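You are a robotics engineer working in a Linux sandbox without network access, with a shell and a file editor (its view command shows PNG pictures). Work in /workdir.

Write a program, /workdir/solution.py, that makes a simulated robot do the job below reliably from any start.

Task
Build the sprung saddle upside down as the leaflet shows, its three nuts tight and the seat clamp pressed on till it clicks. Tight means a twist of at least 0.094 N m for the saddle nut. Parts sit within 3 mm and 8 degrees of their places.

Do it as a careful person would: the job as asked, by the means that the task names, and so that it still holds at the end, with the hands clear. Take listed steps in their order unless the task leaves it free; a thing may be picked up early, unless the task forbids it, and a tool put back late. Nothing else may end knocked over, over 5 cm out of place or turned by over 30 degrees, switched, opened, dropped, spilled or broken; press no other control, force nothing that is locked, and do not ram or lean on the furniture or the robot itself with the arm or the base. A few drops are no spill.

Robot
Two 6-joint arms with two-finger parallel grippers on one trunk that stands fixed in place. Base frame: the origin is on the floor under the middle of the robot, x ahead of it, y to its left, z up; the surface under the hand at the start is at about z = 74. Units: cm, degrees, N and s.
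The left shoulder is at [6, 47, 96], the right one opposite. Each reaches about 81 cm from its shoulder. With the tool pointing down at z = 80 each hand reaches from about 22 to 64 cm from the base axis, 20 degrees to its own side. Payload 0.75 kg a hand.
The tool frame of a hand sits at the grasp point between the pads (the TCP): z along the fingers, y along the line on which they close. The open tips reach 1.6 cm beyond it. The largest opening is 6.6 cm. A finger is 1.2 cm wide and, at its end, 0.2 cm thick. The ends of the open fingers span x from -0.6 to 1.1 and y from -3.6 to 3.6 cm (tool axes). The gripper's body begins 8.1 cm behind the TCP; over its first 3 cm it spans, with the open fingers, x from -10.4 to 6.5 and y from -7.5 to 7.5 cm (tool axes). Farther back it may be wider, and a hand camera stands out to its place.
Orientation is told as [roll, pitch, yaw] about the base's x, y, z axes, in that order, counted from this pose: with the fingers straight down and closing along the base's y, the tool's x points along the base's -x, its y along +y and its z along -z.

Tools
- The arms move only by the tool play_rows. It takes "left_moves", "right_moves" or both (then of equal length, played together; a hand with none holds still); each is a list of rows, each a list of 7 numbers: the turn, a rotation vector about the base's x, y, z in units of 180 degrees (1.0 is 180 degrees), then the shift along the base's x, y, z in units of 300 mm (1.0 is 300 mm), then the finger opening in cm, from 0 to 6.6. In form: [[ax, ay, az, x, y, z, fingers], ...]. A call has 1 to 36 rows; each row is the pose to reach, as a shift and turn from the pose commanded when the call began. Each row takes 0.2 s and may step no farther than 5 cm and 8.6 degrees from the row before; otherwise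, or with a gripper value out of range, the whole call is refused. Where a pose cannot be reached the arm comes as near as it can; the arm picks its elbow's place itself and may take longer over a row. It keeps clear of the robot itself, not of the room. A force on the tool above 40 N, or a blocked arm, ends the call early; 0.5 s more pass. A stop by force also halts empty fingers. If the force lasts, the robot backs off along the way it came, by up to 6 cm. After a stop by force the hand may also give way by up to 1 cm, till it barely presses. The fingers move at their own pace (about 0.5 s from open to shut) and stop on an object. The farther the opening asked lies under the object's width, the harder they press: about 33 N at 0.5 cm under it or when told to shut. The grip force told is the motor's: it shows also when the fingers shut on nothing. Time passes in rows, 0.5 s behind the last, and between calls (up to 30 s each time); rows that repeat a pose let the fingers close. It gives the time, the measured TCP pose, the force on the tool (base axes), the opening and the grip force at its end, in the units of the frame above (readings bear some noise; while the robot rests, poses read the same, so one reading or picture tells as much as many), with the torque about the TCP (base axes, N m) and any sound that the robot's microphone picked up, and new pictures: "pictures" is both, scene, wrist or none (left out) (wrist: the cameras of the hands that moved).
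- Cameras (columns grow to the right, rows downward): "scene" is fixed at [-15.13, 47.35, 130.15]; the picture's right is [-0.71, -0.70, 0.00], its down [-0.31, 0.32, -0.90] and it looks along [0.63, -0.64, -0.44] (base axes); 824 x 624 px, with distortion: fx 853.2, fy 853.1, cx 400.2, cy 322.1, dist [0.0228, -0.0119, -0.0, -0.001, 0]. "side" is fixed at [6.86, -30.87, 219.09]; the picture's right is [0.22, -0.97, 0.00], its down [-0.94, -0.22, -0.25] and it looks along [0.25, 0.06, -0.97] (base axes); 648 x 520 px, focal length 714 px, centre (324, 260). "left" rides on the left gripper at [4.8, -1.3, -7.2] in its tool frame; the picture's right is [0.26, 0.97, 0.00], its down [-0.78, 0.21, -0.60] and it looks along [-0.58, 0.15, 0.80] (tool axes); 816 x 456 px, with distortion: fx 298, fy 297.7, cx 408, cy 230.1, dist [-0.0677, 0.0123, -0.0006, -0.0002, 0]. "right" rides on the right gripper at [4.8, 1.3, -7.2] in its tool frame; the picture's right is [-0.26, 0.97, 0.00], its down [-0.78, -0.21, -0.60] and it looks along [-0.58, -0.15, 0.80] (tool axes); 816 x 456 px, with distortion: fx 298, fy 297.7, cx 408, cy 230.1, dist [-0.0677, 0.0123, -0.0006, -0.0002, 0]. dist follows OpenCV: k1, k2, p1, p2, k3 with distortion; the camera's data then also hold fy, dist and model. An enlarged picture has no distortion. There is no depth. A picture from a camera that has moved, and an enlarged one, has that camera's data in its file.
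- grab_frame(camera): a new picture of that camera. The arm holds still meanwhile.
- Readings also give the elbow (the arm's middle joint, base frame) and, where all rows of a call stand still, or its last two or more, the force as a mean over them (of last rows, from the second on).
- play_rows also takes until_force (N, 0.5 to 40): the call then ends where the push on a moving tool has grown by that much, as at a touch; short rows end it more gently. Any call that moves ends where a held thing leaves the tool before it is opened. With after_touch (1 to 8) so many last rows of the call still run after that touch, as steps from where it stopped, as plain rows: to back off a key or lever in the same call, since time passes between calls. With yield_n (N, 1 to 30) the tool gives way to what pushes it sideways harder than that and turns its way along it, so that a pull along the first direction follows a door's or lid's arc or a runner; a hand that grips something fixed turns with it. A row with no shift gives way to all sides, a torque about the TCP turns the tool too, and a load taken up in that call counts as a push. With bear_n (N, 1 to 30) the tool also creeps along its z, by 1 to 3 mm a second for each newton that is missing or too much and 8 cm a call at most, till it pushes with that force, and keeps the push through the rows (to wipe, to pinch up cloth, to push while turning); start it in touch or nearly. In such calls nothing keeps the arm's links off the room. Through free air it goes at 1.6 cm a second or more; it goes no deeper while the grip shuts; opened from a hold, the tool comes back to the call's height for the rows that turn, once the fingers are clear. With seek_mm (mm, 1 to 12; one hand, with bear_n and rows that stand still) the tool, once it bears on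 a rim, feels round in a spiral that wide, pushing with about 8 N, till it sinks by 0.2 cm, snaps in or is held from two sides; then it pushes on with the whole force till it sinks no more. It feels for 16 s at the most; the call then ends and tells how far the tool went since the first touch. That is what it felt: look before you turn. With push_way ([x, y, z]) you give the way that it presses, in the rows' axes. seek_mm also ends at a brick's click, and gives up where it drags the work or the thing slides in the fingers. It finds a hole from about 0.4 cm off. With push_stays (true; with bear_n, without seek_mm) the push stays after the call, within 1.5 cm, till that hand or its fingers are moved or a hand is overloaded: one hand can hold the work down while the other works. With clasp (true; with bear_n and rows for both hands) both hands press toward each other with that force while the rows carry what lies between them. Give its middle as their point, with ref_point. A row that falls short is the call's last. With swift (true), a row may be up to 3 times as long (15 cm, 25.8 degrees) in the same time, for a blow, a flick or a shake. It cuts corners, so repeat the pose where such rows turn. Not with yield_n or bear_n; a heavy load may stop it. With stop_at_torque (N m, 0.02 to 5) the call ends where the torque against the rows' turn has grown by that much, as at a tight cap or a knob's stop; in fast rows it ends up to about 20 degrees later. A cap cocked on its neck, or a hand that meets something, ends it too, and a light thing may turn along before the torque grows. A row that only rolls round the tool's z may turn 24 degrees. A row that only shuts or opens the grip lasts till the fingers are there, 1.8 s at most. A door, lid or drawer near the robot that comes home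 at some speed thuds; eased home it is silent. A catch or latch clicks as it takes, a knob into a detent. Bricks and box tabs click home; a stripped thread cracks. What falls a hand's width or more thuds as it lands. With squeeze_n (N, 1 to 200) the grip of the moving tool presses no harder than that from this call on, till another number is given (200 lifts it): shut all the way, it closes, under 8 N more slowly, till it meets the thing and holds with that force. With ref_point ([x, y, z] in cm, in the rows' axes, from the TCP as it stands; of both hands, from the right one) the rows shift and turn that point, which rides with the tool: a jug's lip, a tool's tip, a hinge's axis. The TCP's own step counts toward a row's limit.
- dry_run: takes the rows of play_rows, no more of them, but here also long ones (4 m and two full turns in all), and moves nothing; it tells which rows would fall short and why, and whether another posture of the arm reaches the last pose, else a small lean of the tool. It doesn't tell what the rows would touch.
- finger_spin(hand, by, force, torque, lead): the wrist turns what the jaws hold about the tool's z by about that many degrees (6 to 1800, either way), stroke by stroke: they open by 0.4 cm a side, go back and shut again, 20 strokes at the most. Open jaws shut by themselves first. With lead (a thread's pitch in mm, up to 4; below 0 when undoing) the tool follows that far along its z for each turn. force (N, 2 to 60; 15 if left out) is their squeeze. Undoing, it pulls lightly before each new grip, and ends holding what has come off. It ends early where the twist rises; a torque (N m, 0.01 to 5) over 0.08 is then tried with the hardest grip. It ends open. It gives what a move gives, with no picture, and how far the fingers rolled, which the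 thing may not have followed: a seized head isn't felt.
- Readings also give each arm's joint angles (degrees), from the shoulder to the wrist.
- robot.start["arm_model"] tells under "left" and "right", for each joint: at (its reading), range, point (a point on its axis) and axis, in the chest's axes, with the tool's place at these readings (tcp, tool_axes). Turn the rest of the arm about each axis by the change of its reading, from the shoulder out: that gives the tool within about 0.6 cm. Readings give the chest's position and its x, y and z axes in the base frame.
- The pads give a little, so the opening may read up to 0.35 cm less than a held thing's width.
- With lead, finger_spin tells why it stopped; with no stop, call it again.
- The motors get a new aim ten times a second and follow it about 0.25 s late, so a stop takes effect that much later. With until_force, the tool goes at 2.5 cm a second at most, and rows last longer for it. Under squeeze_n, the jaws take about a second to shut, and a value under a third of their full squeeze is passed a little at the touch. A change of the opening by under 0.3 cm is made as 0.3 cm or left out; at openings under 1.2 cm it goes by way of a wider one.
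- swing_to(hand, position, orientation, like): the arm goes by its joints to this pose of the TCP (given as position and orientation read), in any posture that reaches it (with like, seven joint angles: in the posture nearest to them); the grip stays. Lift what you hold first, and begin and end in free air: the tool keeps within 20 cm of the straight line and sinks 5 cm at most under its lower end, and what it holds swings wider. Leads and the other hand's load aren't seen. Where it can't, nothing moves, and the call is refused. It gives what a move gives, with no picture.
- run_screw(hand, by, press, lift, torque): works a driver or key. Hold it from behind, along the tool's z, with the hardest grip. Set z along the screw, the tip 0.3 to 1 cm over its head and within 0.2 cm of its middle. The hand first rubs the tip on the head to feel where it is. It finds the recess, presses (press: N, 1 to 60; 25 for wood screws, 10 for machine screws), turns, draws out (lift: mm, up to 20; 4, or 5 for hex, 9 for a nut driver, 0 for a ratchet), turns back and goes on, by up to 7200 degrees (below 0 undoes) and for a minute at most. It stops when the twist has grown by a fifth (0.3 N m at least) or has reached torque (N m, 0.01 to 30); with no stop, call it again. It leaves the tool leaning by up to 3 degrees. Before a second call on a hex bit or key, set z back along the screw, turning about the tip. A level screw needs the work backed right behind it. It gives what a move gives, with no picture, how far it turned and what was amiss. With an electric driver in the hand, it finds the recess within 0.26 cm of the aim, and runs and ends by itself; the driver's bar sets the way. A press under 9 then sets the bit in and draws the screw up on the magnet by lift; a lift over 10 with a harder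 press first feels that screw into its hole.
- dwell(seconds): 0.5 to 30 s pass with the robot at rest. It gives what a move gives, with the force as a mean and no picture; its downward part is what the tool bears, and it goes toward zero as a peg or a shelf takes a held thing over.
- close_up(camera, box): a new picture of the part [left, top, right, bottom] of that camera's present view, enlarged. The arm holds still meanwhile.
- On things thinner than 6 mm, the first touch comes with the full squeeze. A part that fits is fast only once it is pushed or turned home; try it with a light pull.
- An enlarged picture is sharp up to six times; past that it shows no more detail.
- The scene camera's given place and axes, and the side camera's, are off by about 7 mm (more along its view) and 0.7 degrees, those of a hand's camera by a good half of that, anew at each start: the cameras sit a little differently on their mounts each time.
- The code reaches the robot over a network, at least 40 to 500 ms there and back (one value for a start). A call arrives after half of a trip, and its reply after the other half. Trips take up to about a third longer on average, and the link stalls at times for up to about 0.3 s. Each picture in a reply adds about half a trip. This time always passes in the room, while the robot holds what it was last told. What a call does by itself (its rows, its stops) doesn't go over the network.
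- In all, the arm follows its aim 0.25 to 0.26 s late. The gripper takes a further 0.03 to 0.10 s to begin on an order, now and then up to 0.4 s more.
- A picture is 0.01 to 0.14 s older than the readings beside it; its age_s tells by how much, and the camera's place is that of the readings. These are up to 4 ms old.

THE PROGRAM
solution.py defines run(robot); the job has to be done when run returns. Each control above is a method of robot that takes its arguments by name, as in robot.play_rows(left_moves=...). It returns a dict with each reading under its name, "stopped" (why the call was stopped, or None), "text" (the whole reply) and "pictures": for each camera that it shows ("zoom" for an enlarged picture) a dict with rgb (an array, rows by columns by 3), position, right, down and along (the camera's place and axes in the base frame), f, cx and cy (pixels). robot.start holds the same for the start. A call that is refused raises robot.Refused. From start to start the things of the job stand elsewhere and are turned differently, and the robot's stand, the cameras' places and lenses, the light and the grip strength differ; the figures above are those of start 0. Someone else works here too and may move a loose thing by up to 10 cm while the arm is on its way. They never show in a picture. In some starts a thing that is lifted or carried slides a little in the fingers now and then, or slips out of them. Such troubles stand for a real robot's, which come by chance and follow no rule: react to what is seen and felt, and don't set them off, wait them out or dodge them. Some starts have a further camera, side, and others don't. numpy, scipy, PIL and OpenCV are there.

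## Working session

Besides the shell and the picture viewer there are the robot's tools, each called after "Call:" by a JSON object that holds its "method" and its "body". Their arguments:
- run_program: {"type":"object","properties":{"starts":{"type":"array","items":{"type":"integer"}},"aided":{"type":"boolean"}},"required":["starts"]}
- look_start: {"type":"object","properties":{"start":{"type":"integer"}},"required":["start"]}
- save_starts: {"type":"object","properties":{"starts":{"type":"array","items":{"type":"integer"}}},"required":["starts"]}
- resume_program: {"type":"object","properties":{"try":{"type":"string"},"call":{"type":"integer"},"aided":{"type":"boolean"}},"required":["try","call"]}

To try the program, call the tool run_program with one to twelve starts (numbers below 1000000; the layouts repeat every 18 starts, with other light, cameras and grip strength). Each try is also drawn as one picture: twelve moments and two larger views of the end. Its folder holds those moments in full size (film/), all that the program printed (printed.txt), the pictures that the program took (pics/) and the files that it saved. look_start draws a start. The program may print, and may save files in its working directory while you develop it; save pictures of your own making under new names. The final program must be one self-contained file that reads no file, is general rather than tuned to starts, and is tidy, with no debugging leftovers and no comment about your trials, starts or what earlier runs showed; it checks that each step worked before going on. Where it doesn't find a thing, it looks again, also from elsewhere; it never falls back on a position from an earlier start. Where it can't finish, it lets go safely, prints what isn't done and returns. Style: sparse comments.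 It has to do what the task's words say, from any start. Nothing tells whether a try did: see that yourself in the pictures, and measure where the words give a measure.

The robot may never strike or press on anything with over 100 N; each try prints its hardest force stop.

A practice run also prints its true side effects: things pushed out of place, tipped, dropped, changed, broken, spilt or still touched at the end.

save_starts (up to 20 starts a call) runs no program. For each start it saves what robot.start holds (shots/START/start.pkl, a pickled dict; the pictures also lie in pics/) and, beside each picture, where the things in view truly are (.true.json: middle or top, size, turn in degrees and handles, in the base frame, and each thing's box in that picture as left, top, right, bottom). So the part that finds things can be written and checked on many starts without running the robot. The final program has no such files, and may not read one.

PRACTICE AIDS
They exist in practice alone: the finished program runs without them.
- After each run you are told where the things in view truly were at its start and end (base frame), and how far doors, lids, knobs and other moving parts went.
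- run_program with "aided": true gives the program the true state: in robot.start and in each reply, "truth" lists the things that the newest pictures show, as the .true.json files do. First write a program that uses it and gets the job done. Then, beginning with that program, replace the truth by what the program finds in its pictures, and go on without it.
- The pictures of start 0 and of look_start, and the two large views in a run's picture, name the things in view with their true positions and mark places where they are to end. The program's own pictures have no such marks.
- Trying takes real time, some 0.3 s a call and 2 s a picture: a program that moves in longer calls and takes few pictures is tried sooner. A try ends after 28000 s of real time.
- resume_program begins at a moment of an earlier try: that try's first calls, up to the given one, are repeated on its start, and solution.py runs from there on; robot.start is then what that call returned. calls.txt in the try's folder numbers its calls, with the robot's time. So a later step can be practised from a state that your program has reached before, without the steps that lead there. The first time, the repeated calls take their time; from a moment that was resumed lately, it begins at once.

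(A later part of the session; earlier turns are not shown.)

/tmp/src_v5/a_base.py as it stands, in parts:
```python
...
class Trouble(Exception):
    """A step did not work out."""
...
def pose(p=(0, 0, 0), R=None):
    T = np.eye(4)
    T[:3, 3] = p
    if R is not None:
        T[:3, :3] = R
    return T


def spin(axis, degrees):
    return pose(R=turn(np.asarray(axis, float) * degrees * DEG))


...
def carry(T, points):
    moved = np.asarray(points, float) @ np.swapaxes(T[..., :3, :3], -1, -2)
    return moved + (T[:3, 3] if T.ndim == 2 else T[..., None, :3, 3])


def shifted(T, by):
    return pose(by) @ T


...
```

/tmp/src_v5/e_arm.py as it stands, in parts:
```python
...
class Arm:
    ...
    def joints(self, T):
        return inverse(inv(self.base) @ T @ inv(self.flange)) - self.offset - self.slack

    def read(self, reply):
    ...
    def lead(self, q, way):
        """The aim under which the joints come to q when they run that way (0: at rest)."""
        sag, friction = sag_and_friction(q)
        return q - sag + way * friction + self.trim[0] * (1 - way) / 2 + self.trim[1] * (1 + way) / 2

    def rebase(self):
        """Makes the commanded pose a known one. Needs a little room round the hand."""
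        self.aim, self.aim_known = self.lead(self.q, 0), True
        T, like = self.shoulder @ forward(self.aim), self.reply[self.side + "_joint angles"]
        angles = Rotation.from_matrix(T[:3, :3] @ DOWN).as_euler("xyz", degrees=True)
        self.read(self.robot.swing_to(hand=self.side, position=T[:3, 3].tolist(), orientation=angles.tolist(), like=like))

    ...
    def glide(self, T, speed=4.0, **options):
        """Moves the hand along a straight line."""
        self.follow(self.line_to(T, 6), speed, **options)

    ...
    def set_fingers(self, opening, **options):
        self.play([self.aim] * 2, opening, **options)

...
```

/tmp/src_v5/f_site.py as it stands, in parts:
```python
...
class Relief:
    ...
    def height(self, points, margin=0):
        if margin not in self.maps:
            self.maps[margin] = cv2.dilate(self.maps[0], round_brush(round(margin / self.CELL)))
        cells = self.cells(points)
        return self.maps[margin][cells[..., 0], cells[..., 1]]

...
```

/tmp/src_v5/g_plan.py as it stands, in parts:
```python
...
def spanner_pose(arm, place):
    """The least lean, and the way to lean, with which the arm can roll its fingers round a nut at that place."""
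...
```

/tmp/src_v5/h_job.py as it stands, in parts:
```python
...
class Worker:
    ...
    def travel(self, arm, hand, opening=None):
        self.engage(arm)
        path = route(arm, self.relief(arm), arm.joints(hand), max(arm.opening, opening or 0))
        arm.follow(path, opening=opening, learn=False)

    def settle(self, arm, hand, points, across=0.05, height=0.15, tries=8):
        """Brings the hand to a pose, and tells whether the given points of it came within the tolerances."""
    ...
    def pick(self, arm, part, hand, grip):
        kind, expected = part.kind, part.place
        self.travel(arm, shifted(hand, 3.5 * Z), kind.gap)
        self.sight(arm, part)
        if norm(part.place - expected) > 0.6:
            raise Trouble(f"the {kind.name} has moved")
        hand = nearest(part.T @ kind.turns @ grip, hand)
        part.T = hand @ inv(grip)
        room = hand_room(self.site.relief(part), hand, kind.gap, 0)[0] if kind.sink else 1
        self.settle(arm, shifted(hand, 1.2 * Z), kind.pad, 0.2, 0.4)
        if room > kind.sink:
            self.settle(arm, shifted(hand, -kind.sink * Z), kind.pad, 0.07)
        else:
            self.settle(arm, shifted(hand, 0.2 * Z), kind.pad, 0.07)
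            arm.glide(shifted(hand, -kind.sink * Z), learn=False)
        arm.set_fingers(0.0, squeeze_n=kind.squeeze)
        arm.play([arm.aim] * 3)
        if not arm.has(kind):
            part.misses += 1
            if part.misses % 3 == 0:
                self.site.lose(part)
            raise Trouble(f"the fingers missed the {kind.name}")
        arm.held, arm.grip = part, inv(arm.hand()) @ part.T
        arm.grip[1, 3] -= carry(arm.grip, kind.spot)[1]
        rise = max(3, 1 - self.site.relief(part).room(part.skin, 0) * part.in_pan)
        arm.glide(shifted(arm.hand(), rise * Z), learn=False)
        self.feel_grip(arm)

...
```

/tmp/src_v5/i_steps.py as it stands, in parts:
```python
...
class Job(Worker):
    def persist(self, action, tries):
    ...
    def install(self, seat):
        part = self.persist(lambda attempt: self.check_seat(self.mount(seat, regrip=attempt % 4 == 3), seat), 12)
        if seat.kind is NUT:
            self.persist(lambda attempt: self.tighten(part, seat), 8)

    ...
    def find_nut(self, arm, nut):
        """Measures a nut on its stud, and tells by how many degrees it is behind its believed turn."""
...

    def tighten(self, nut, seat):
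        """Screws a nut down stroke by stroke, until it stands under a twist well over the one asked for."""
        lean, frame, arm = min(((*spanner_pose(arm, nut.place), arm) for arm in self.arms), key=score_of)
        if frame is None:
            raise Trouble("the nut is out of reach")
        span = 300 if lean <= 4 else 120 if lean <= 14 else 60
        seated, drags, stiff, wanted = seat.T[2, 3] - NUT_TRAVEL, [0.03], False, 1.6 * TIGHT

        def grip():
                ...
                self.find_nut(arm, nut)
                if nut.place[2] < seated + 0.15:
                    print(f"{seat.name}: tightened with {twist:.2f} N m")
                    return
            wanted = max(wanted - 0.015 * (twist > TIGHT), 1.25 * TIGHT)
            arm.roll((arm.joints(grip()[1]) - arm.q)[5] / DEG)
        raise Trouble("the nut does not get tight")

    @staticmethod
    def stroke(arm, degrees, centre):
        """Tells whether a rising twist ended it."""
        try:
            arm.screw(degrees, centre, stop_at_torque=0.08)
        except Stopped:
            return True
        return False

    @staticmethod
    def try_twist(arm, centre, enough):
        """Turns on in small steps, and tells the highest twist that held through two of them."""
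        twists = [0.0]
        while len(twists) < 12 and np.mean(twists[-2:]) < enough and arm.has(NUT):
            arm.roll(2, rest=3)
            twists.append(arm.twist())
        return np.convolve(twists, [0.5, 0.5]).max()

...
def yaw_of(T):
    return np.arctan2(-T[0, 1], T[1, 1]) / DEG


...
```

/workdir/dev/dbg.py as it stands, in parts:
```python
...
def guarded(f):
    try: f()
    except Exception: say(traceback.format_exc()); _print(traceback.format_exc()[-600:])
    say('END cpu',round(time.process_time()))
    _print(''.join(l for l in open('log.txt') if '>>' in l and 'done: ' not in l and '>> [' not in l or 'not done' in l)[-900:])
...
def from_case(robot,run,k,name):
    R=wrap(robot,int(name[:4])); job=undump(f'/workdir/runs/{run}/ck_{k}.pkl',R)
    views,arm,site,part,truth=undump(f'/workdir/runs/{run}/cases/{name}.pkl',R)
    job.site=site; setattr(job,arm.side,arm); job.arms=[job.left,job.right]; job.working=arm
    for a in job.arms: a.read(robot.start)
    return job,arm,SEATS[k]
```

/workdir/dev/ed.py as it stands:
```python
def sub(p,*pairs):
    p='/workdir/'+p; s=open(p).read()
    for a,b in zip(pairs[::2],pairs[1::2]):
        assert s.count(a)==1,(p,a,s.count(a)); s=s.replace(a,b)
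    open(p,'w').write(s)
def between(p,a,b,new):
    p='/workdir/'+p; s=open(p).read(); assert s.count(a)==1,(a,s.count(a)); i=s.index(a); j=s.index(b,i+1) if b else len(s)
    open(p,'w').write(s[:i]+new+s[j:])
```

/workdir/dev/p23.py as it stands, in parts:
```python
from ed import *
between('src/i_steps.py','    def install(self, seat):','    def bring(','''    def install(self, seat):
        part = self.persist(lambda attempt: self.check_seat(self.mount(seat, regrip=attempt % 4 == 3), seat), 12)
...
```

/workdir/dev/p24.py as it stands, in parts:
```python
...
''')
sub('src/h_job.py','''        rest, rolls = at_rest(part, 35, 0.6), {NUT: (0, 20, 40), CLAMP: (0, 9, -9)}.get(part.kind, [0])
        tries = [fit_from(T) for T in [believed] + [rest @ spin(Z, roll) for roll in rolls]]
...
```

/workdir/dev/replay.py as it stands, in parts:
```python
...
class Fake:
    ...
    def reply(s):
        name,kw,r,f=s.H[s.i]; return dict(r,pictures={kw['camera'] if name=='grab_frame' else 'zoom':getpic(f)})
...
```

```bash
cd /workdir/dev; cat > p25.py <<'EOF'
from ed import *
between('src/i_steps.py','    def tighten(','''    @staticmethod
    def stroke''','''    def grip_nut(self, arm, hand, leeway, squeeze):
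        """Closes the fingers on two flats; a little higher if they meet something."""
        for rise in (0, 0.1, 0.2):
            if self.settle(arm, shifted(hand, rise * Z), NUT.pad, 0.1, leeway):
                arm.set_fingers(0.0, squeeze_n=squeeze)
                if arm.has(NUT):
                    return
                arm.set_fingers(2.3)
            arm.trim[:] = 0
        raise Trouble("the fingers do not get round the nut")

    def tighten(self, nut, seat):
        """Screws a nut down stroke by stroke, until it stands under a twist well over the one asked for."""
        lean, frame, arm = min(((*spanner_pose(arm, nut.place), arm) for arm in self.arms), key=score_of)
        if frame is None:
            raise Trouble("the nut is out of reach")
        span = 300 if lean <= 4 else 120 if lean <= 14 else 60
        clear_of_rails = (yaw_of(frame) + 130) % 180 - 130 if lean <= 4 else 0
        seated, drags, stiff, wanted = seat.T[2, 3] - NUT_TRAVEL, [0.03], False, 1.6 * TIGHT

        def grip():
            """The roll that puts the fingers on two flats, the hand's pose, and the leeway in height."""
            first = clear_of_rails - 35 if stiff else -span / 2 - 15
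            roll = (yaw_of(frame) - yaw_of(nut.T) - first) % 60 + first
            high = max(nut.place[2], seated + 0.35 * np.sin(lean * DEG))
            low = min(max(nut.place[2] - 0.5, seated - 0.22 + 1.1 * np.sin(lean * DEG)), high - 0.22)
            stud = carry(self.site.saddle, seat.T[:3, 3])
            place = stud[:2] + np.clip((nut.place - stud)[:2], -0.05, 0.05)
            return roll, pose((*place, (low + high) / 2)) @ frame @ spin(Z, roll) @ pose(-NUT.pad), (high - low) / 2

        self.travel(arm, shifted(grip()[1], 2 * Z), 2.3)
        for _ in range(20 + 3600 // span):
            if self.find_nut(arm, nut) > 15 and not stiff and nut.place[2] < seated + 0.2:
                stiff = True
                arm.roll((arm.joints(grip()[1]) - arm.q)[5] / DEG)
                continue
            roll, hand, leeway = grip()
            self.grip_nut(arm, hand, leeway, 200 if stiff else 14)
            start, twist, centre = arm.q[5], 0.0, carry(arm.hand(), NUT.pad)
            if stiff:
                twist = self.try_twist(arm, centre, wanted + np.median(drags)) - np.median(drags)
                stiff = twist > 0.6 * TIGHT
            else:
                stiff = self.stroke(arm, span / 2 - roll, centre)
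                drags += [] if stiff else [arm.twist()]
            turned = (arm.q[5] - start) / DEG
            arm.set_fingers(2.3)
            arm.glide(shifted(arm.hand(), 0.9 * Z), learn=False)
            sunk = np.clip(nut.place[2] - seated, 0, PITCH * abs(turned) / 360)
            nut.T = shifted(nut.T @ spin(Z, -turned), -sunk * Z)
            if twist > wanted:
                self.find_nut(arm, nut)
                if nut.place[2] < seated + 0.15:
                    print(f"{seat.name}: tightened with {twist:.2f} N m")
                    return
            wanted = max(wanted - 0.015 * (twist > TIGHT), 1.25 * TIGHT)
            arm.roll((arm.joints(grip()[1]) - arm.q)[5] / DEG)
        raise Trouble("the nut does not get tight")

''')
sub('src/i_steps.py','self.tighten(part, seat), 8)','self.tighten(part, seat), 12)')
sub('src/h_job.py','''            self.settle(arm, shifted(hand, 0.2 * Z), kind.pad, 0.07)
            arm.glide(''','''            # A leaning hand slides forward as it presses on the floor.
            hand = shifted(hand, -0.45 * hand[:3, 2] * [1, 1, 0] * (kind is WASHER))
            self.settle(arm, shifted(hand, 0.2 * Z), kind.pad, 0.07)
            arm.glide(''')
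EOF
python p25.py; cd ..; grep -h "trial" runs/029_*/log.txt | sed -E 's/ +/ /g' | cut -c1-120; for r in runs/029_*; do echo -n "$r drags: "; grep -h "stroke" $r/log.txt | grep -v stopped | awk '{print $(NF-2)}' | python -c "
import sys,numpy as np; v=np.array([float(x) for x in sys.stdin]); print(len(v),np.percentile(v,[10,50,90]).round(3))"; done
```

```text
[805 1203s] trial 0.145 [0.07 0.07 0.15 0.13 0.15 0.13 0.13 0.16 0.11 0.16 0.11] open 1.25
[815 1215s] trial 0.183 [0.15 0.21] open 1.25
[951 1455s] trial 0.214 [0.06 0.07 0.12 0.15 0.17 0.17 0.15 0.21 0.22] open 1.21
[531 866s] trial 0.186 [0.05 0.11 0.12 0.15 0.1 0.12 0.16 0.17 0.2 ] open 1.22
[647 1096s] trial 0.186 [0.13 0.18 0.19] open 1.21
[770 1336s] trial 0.186 [0.12 0.13 0.17 0.15 0.22] open 1.21
[468 757s] trial 0.19 [0.19 0.19] open 1.22
[593 1000s] trial 0.223 [0.1 0.1 0.14 0.13 0.19 0.18 0.22 0.23] open 1.22
[718 1263s] trial 0.222 [0.11 0.11 0.15 0.12 0.17 0.17 0.28] open 1.22
[466 676s] trial 0.173 [0.08 0.07 0.11 0.09 0.11 0.14 0.12 0.15 0.17 0.16 0.19] open 1.22
[475 686s] trial 0.189 [0.16 0.22] open 1.22
[600 905s] trial 0.211 [0.1 0.1 0.16 0.18 0.16 0.13 0.18 0.24] open 1.22
[721 1126s] trial 0.198 [0.11 0.09 0.15 0.22 0.15 0.24] open 1.22
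[629 904s] trial 0.187 [0.11 0.14 0.17 0.16 0.21] open 1.23
[746 1108s] trial 0.194 [0.09 0.11 0.15 0.19 0.2 ] open 1.22
[929 1430s] trial 0.21 [0.15 0.21 0.21] open 1.21
[633 923s] trial 0.174 [0.12 0.14 0.17 0.18] open 1.22
[782 1182s] trial 0.19 [0.05 0.09 0.07 0.09 0.15 0.12 0.11 0.14 0.19 0.18 0.2 ] open 1.22
[799 1203s] trial 0.2 [0.12 0.15 0.15 0.16 0.19 0.17 0.19 0.21] open 1.23
[933 1457s] trial 0.24 [0.09 0.13 0.14 0.22 0.14 0.16 0.2 0.28] open 1.22
[504 789s] trial 0.169 [0.05 0.1 0.09 0.15 0.13 0.18 0.14 0.15 0.15 0.14 0.2 ] open 1.22
[519 809s] trial 0.181 [0.19 0.17] open 1.24
[632 1024s] trial 0.19 [0.13 0.16 0.17 0.21] open 1.22
[749 1255s] trial 0.204 [0.09 0.12 0.18 0.23] open 1.22
[504 727s] trial 0.192 [0.16 0.16 0.19 0.2 ] open 1.22
[626 942s] trial 0.191 [0.13 0.15 0.16 0.15 0.18 0.17 0.21] open 1.22
[746 1166s] trial 0.203 [0.12 0.1 0.26 0.15] open 1.22
[654 973s] trial 0.183 [0.09 0.1 0.11 0.2 0.16] open 1.22
[783 1203s] trial 0.19 [0.1 0.08 0.12 0.12 0.13 0.11 0.15 0.17 0.21] open 1.21
[920 1463s] trial 0.184 [0.14 0.07 0.13 0.16 0.2 ] open 1.21
runs/029_start368 drags: 33 [-0.002  0.031  0.067]
runs/029_start369 drags: 21 [0.013 0.031 0.048]
runs/029_start370 drags: 21 [0.012 0.053 0.086]
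runs/029_start372 drags: 21 [0.001 0.04  0.061]
runs/029_start373 drags: 34 [0.    0.028 0.068]
runs/029_start374 drags: 34 [0.001 0.022 0.059]
runs/029_start375 drags: 21 [-0.002  0.033  0.064]
runs/029_start376 drags: 21 [0.01  0.037 0.063]
runs/029_start377 drags: 33 [-0.006  0.024  0.066]
```

```bash
cd /workdir; sed -n 1064,1067p runs/029_start368/calls.txt; cat > /workdir/solution.py <<'EOF'
import sys; sys.path.insert(0,'/workdir/dev'); from dbg import *
def run(robot):
    job,arm,seat=from_case(robot,'029_start368',10,'1065_find_nut')
    def go():
        nut=min((p for p in job.site.parts if p.kind is NUT),key=lambda p:p.place[2])
        arm.aim=arm.lead(arm.q,0); arm.rebase()
        job.persist(lambda a: job.tighten(nut,seat),3)
        lean,frame=spanner_pose(arm,nut.place)
        first=(yaw_of(frame)+130)%180-130-35; roll=(yaw_of(frame)-yaw_of(nut.T)-first)%60+first
        hand=pose(nut.place-0.1*Z)@frame@spin(Z,roll)@pose(-NUT.pad)
        job.grip_nut(arm,hand,0.11,200)
        def rd(n=4):
            v=[arm.twist()]; heard=[arm.reply.get('heard')]
            for _ in range(n-1): arm.read(arm.robot.dwell(seconds=.5)); v.append(arm.twist())
            say('   roll',round(arm.q[5]/DEG,1),round(arm.aim[5]/DEG,1),np.round(v,2),'mean',np.mean(v).round(3),arm.opening,heard)
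        rd()
        for _ in range(9): arm.roll(-2,rest=3); rd()
        for _ in range(22): arm.roll(2,rest=3); rd()
        v=[]
        for _ in range(6): arm.read(arm.robot.dwell(seconds=3)); v.append(arm.twist())
        say('long dwell',np.round(v,3))
        say(arm.reply['text'])
    guarded(go)
EOF
```

```text
1064 1679.0 s grab_frame
1065 1679.3 s close_up
1066 1681.1 s play_rows
1067 1682.6 s play_rows
```

Call:
{"method": "resume_program", "body": {"try": "029_start368", "call": 1065, "aided": true}}

```text
start 368: the program ran to its end; ended at 1889 s after 159 calls; force stops 0; side effects: sad nut0 is still touched; picture: runs/030_start368/film.png
truly, at the start (base frame, cm): spring cushion middle [52.6, 15.1, 75.3], turned 11.0 degrees; coil spring middle [39.6, 19.8, 76.5], turned 135.0 degrees; saddle washer middle [46.0, 12.0, 75.8], turned -90.0 degrees; spring cushion middle [54.2, 1.5, 75.3], turned 0.0 degrees; coil spring middle [59.9, -0.6, 77.4], turned 104.0 degrees; saddle washer middle [46.0, 6.5, 75.8], turned -90.0 degrees; nose spacer middle [31.7, -17.7, 75.0], turned -89.0 degrees; rail frame middle [43.8, -44.5, 75.4], turned -71.0 degrees; saddle nut middle [39.0, 12.0, 76.0], turned -90.0 degrees; saddle nut middle [39.0, 6.5, 76.0], turned -90.0 degrees; saddle nut middle [39.0, 1.0, 76.0], turned -90.0 degrees; seat clamp middle [39.5, -29.5, 76.6], turned -90.0 degrees; saddle top middle [49.1, -16.0, 80.5], turned -90.0 degrees; saddle board middle [49.5, -17.0, 76.4], turned -90.0 degrees
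truly, at the end (base frame, cm): spring cushion middle [57.6, -10.7, 78.9], turned -67.0 degrees; coil spring middle [57.0, -22.2, 81.8], turned 42.0 degrees; saddle washer middle [57.7, -10.6, 84.9], turned 18.0 degrees; spring cushion middle [57.0, -22.2, 78.9], turned 41.0 degrees; coil spring middle [57.7, -10.6, 81.8], turned 100.0 degrees; saddle washer middle [57.0, -22.2, 84.9], turned -97.0 degrees; nose spacer middle [41.3, -15.5, 80.0], turned 38.0 degrees; rail frame middle [49.4, -15.9, 83.2], turned -93.0 degrees; saddle nut middle [41.3, -15.5, 82.3], turned 132.0 degrees; saddle nut middle [57.7, -10.6, 85.3], turned 96.0 degrees; saddle nut middle [57.0, -22.2, 85.3], turned -154.0 degrees; seat clamp middle [39.8, -29.3, 76.6], turned -90.0 degrees; saddle board middle [49.8, -16.9, 76.4], turned -90.0 degrees; saddle top middle [49.8, -16.0, 80.5], turned -93.0 degrees; saddle leaflet middle [80.3, -8.5, 87.3], turned -83.0 degrees
[1089 1710s] >> nut on the nose stud: tightened with 0.16 N m
```

```bash
cd /workdir; grep -v " reg " runs/030_start368/log.txt | sed -E 's/ +/ /g' | cut -c1-200
```

```text
[1069 1685s] nut 0.85 behind -0.3 nut [-8.51 1.17 82.33] yaw 122 tilt 0.0 err [-0.11 -0.03 0.03] yaw 153.0 tilt 0
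[1071 1689s] settled 2 [[0.4, -0.4, -0.1]]
[1073 1692s] stroke 290 stopped twist -0.125 open 1.25
[1079 1698s] nut 0.85 behind -0.6 nut [-8.46 1.2 82.32] yaw 120 tilt 0.0 err [ 0.04 -0. 0.02] yaw 150.0 tilt 0
[1081 1702s] settled 2 [[-0.8, 0.3, -0.3]]
[1085 1707s] trial 0.188 [0.16 0.18 0.2 ] open 1.21
[1089 1710s] nut 0.86 behind 1.2 nut [-8.41 1.25 82.31] yaw 176 tilt 0.0 err [0.09 0.05 0.01] yaw 146.0 tilt 0
[1089 1710s] >> nut on the nose stud: tightened with 0.16 N m
[1090 1712s] settled 1 [[-0.6, 0.7, -0.1]]
[1094 1717s] roll 48.0 48.3 [0. 0.01 0.02 0. ] mean 0.01 1.21 [None]
[1098 1722s] roll 46.6 46.3 [-0.13 -0.12 -0.1 -0.08] mean -0.106 1.21 [None]
[1102 1726s] roll 44.8 44.3 [-0.1 -0.13 -0.08 -0.02] mean -0.082 1.21 [None]
[1106 1731s] roll 42.7 42.3 [-0.14 -0.1 -0.06 -0.07] mean -0.095 1.21 [None]
[1110 1736s] roll 40.7 40.3 [-0.19 -0.13 -0.09 -0.13] mean -0.136 1.21 [None]
[1114 1741s] roll 38.4 38.3 [-0.05 -0.07 -0.07 -0.02] mean -0.052 1.21 [None]
[1118 1746s] roll 36.5 36.3 [-0.06 -0.04 0. -0.05] mean -0.04 1.21 [None]
[1122 1751s] roll 34.3 34.3 [-0.01 -0.01 -0.01 0.02] mean -0.001 1.21 [None]
[1126 1756s] roll 32.7 32.3 [-0.05 -0.04 -0.07 -0.02] mean -0.042 1.21 [None]
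[1130 1760s] roll 30.8 30.3 [-0.03 -0.02 0.01 0. ] mean -0.012 1.21 [None]
[1134 1765s] roll 32.1 32.3 [-0.01 0.02 0.02 -0. ] mean 0.009 1.21 [None]
[1138 1770s] roll 34.2 34.3 [ 0.03 -0. -0.01 0.04] mean 0.014 1.21 [None]
[1142 1775s] roll 35.8 36.3 [0.04 0.06 0.07 0.05] mean 0.058 1.21 [None]
[1146 1780s] roll 38.0 38.3 [0.05 0.06 0.03 0.02] mean 0.044 1.21 [None]
[1150 1785s] roll 40.0 40.3 [0.11 0.03 0.02 0.04] mean 0.052 1.21 [None]
[1154 1790s] roll 41.7 42.3 [0.18 0.14 0.12 0.08] mean 0.131 1.21 [None]
[1158 1794s] roll 43.9 44.3 [0.12 0.07 0.08 0.05] mean 0.081 1.21 [None]
[1162 1799s] roll 45.8 46.3 [0.14 0.13 0.11 0.09] mean 0.117 1.21 [None]
[1166 1804s] roll 47.4 48.3 [0.2 0.14 0.13 0.11] mean 0.147 1.21 [None]
[1170 1809s] roll 49.8 50.3 [0.16 0.14 0.12 0.09] mean 0.123 1.21 [None]
[1174 1814s] roll 51.4 52.3 [0.23 0.19 0.15 0.13] mean 0.176 1.21 [None]
[1178 1819s] roll 53.9 54.3 [0.24 0.15 0.12 0.1 ] mean 0.15 1.21 [None]
[1182 1824s] roll 55.4 56.3 [0.28 0.2 0.18 0.17] mean 0.208 1.25 [None]
[1186 1828s] roll 57.9 58.3 [0.21 0.17 0.15 0.18] mean 0.176 1.21 [None]
[1190 1833s] roll 59.3 60.3 [0.3 0.19 0.17 0.19] mean 0.212 1.25 [None]
[1194 1838s] roll 61.6 62.3 [0.21 0.18 0.16 0.11] mean 0.164 1.25 [None]
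[1198 1843s] roll 63.4 64.3 [0.3 0.28 0.24 0.19] mean 0.251 1.25 [None]
[1202 1848s] roll 65.3 66.3 [0.32 0.27 0.21 0.21] mean 0.25 1.25 [None]
[1206 1853s] roll 67.7 68.3 [0.25 0.15 0.16 0.15] mean 0.176 1.25 [None]
[1210 1858s] roll 69.3 70.3 [0.27 0.26 0.2 0.22] mean 0.234 1.25 [None]
[1214 1862s] roll 71.4 72.3 [0.24 0.22 0.21 0.2 ] mean 0.217 1.29 [None]
[1218 1867s] roll 73.5 74.3 [0.29 0.24 0.2 0.22] mean 0.237 1.29 [None]
[1224 1889s] long dwell [0.19 0.17 0.14 0.15 0.15 0.21]
[1224 1889s] t: 1889.0
left_position: [28.18, 47.99, 105.99]
left_orientation: [-0.1, -0.4, -0.2]
left_ft_force: [-1.5, 0.5, -0.7]
left_mean force: [-0.01, -0.01, 0.09]
left_wrist_torque: [0.01, -0.05, 0.01]
left_opening: 3.08
left_finger_force: 0.1
left_joint angles: [-2.6, -26.3, 0.0, 115.5, 0.1, 90.5, -2.8]
left_elbow: [-1.91, 46.6, 125.5]
right_position: [41.67, -14.85, 83.84]
right_orientation: [2.2, -1.9, -30.5]
right_ft_force: [0.3, -0.2, 0.0]
right_mean force: [-0.43, -0.65, 0.08]
right_wrist_torque: [-0.06, -0.08, 0.21]
right_opening: 1.29
right_finger_force: 33.6
right_joint angles: [42.5, 31.8, 0.0, 87.2, -1.3, 58.3, 73.6]
right_elbow: [21.41, -32.93, 118.31]
chest position: [0.01, -0.02, 96.0]
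chest axes: [[1.0, 0.0, 0.0], [0.0, 1.0, 0.0], [0.0, 0.0, 1.0]]
[1224 1889s] END cpu 4
```

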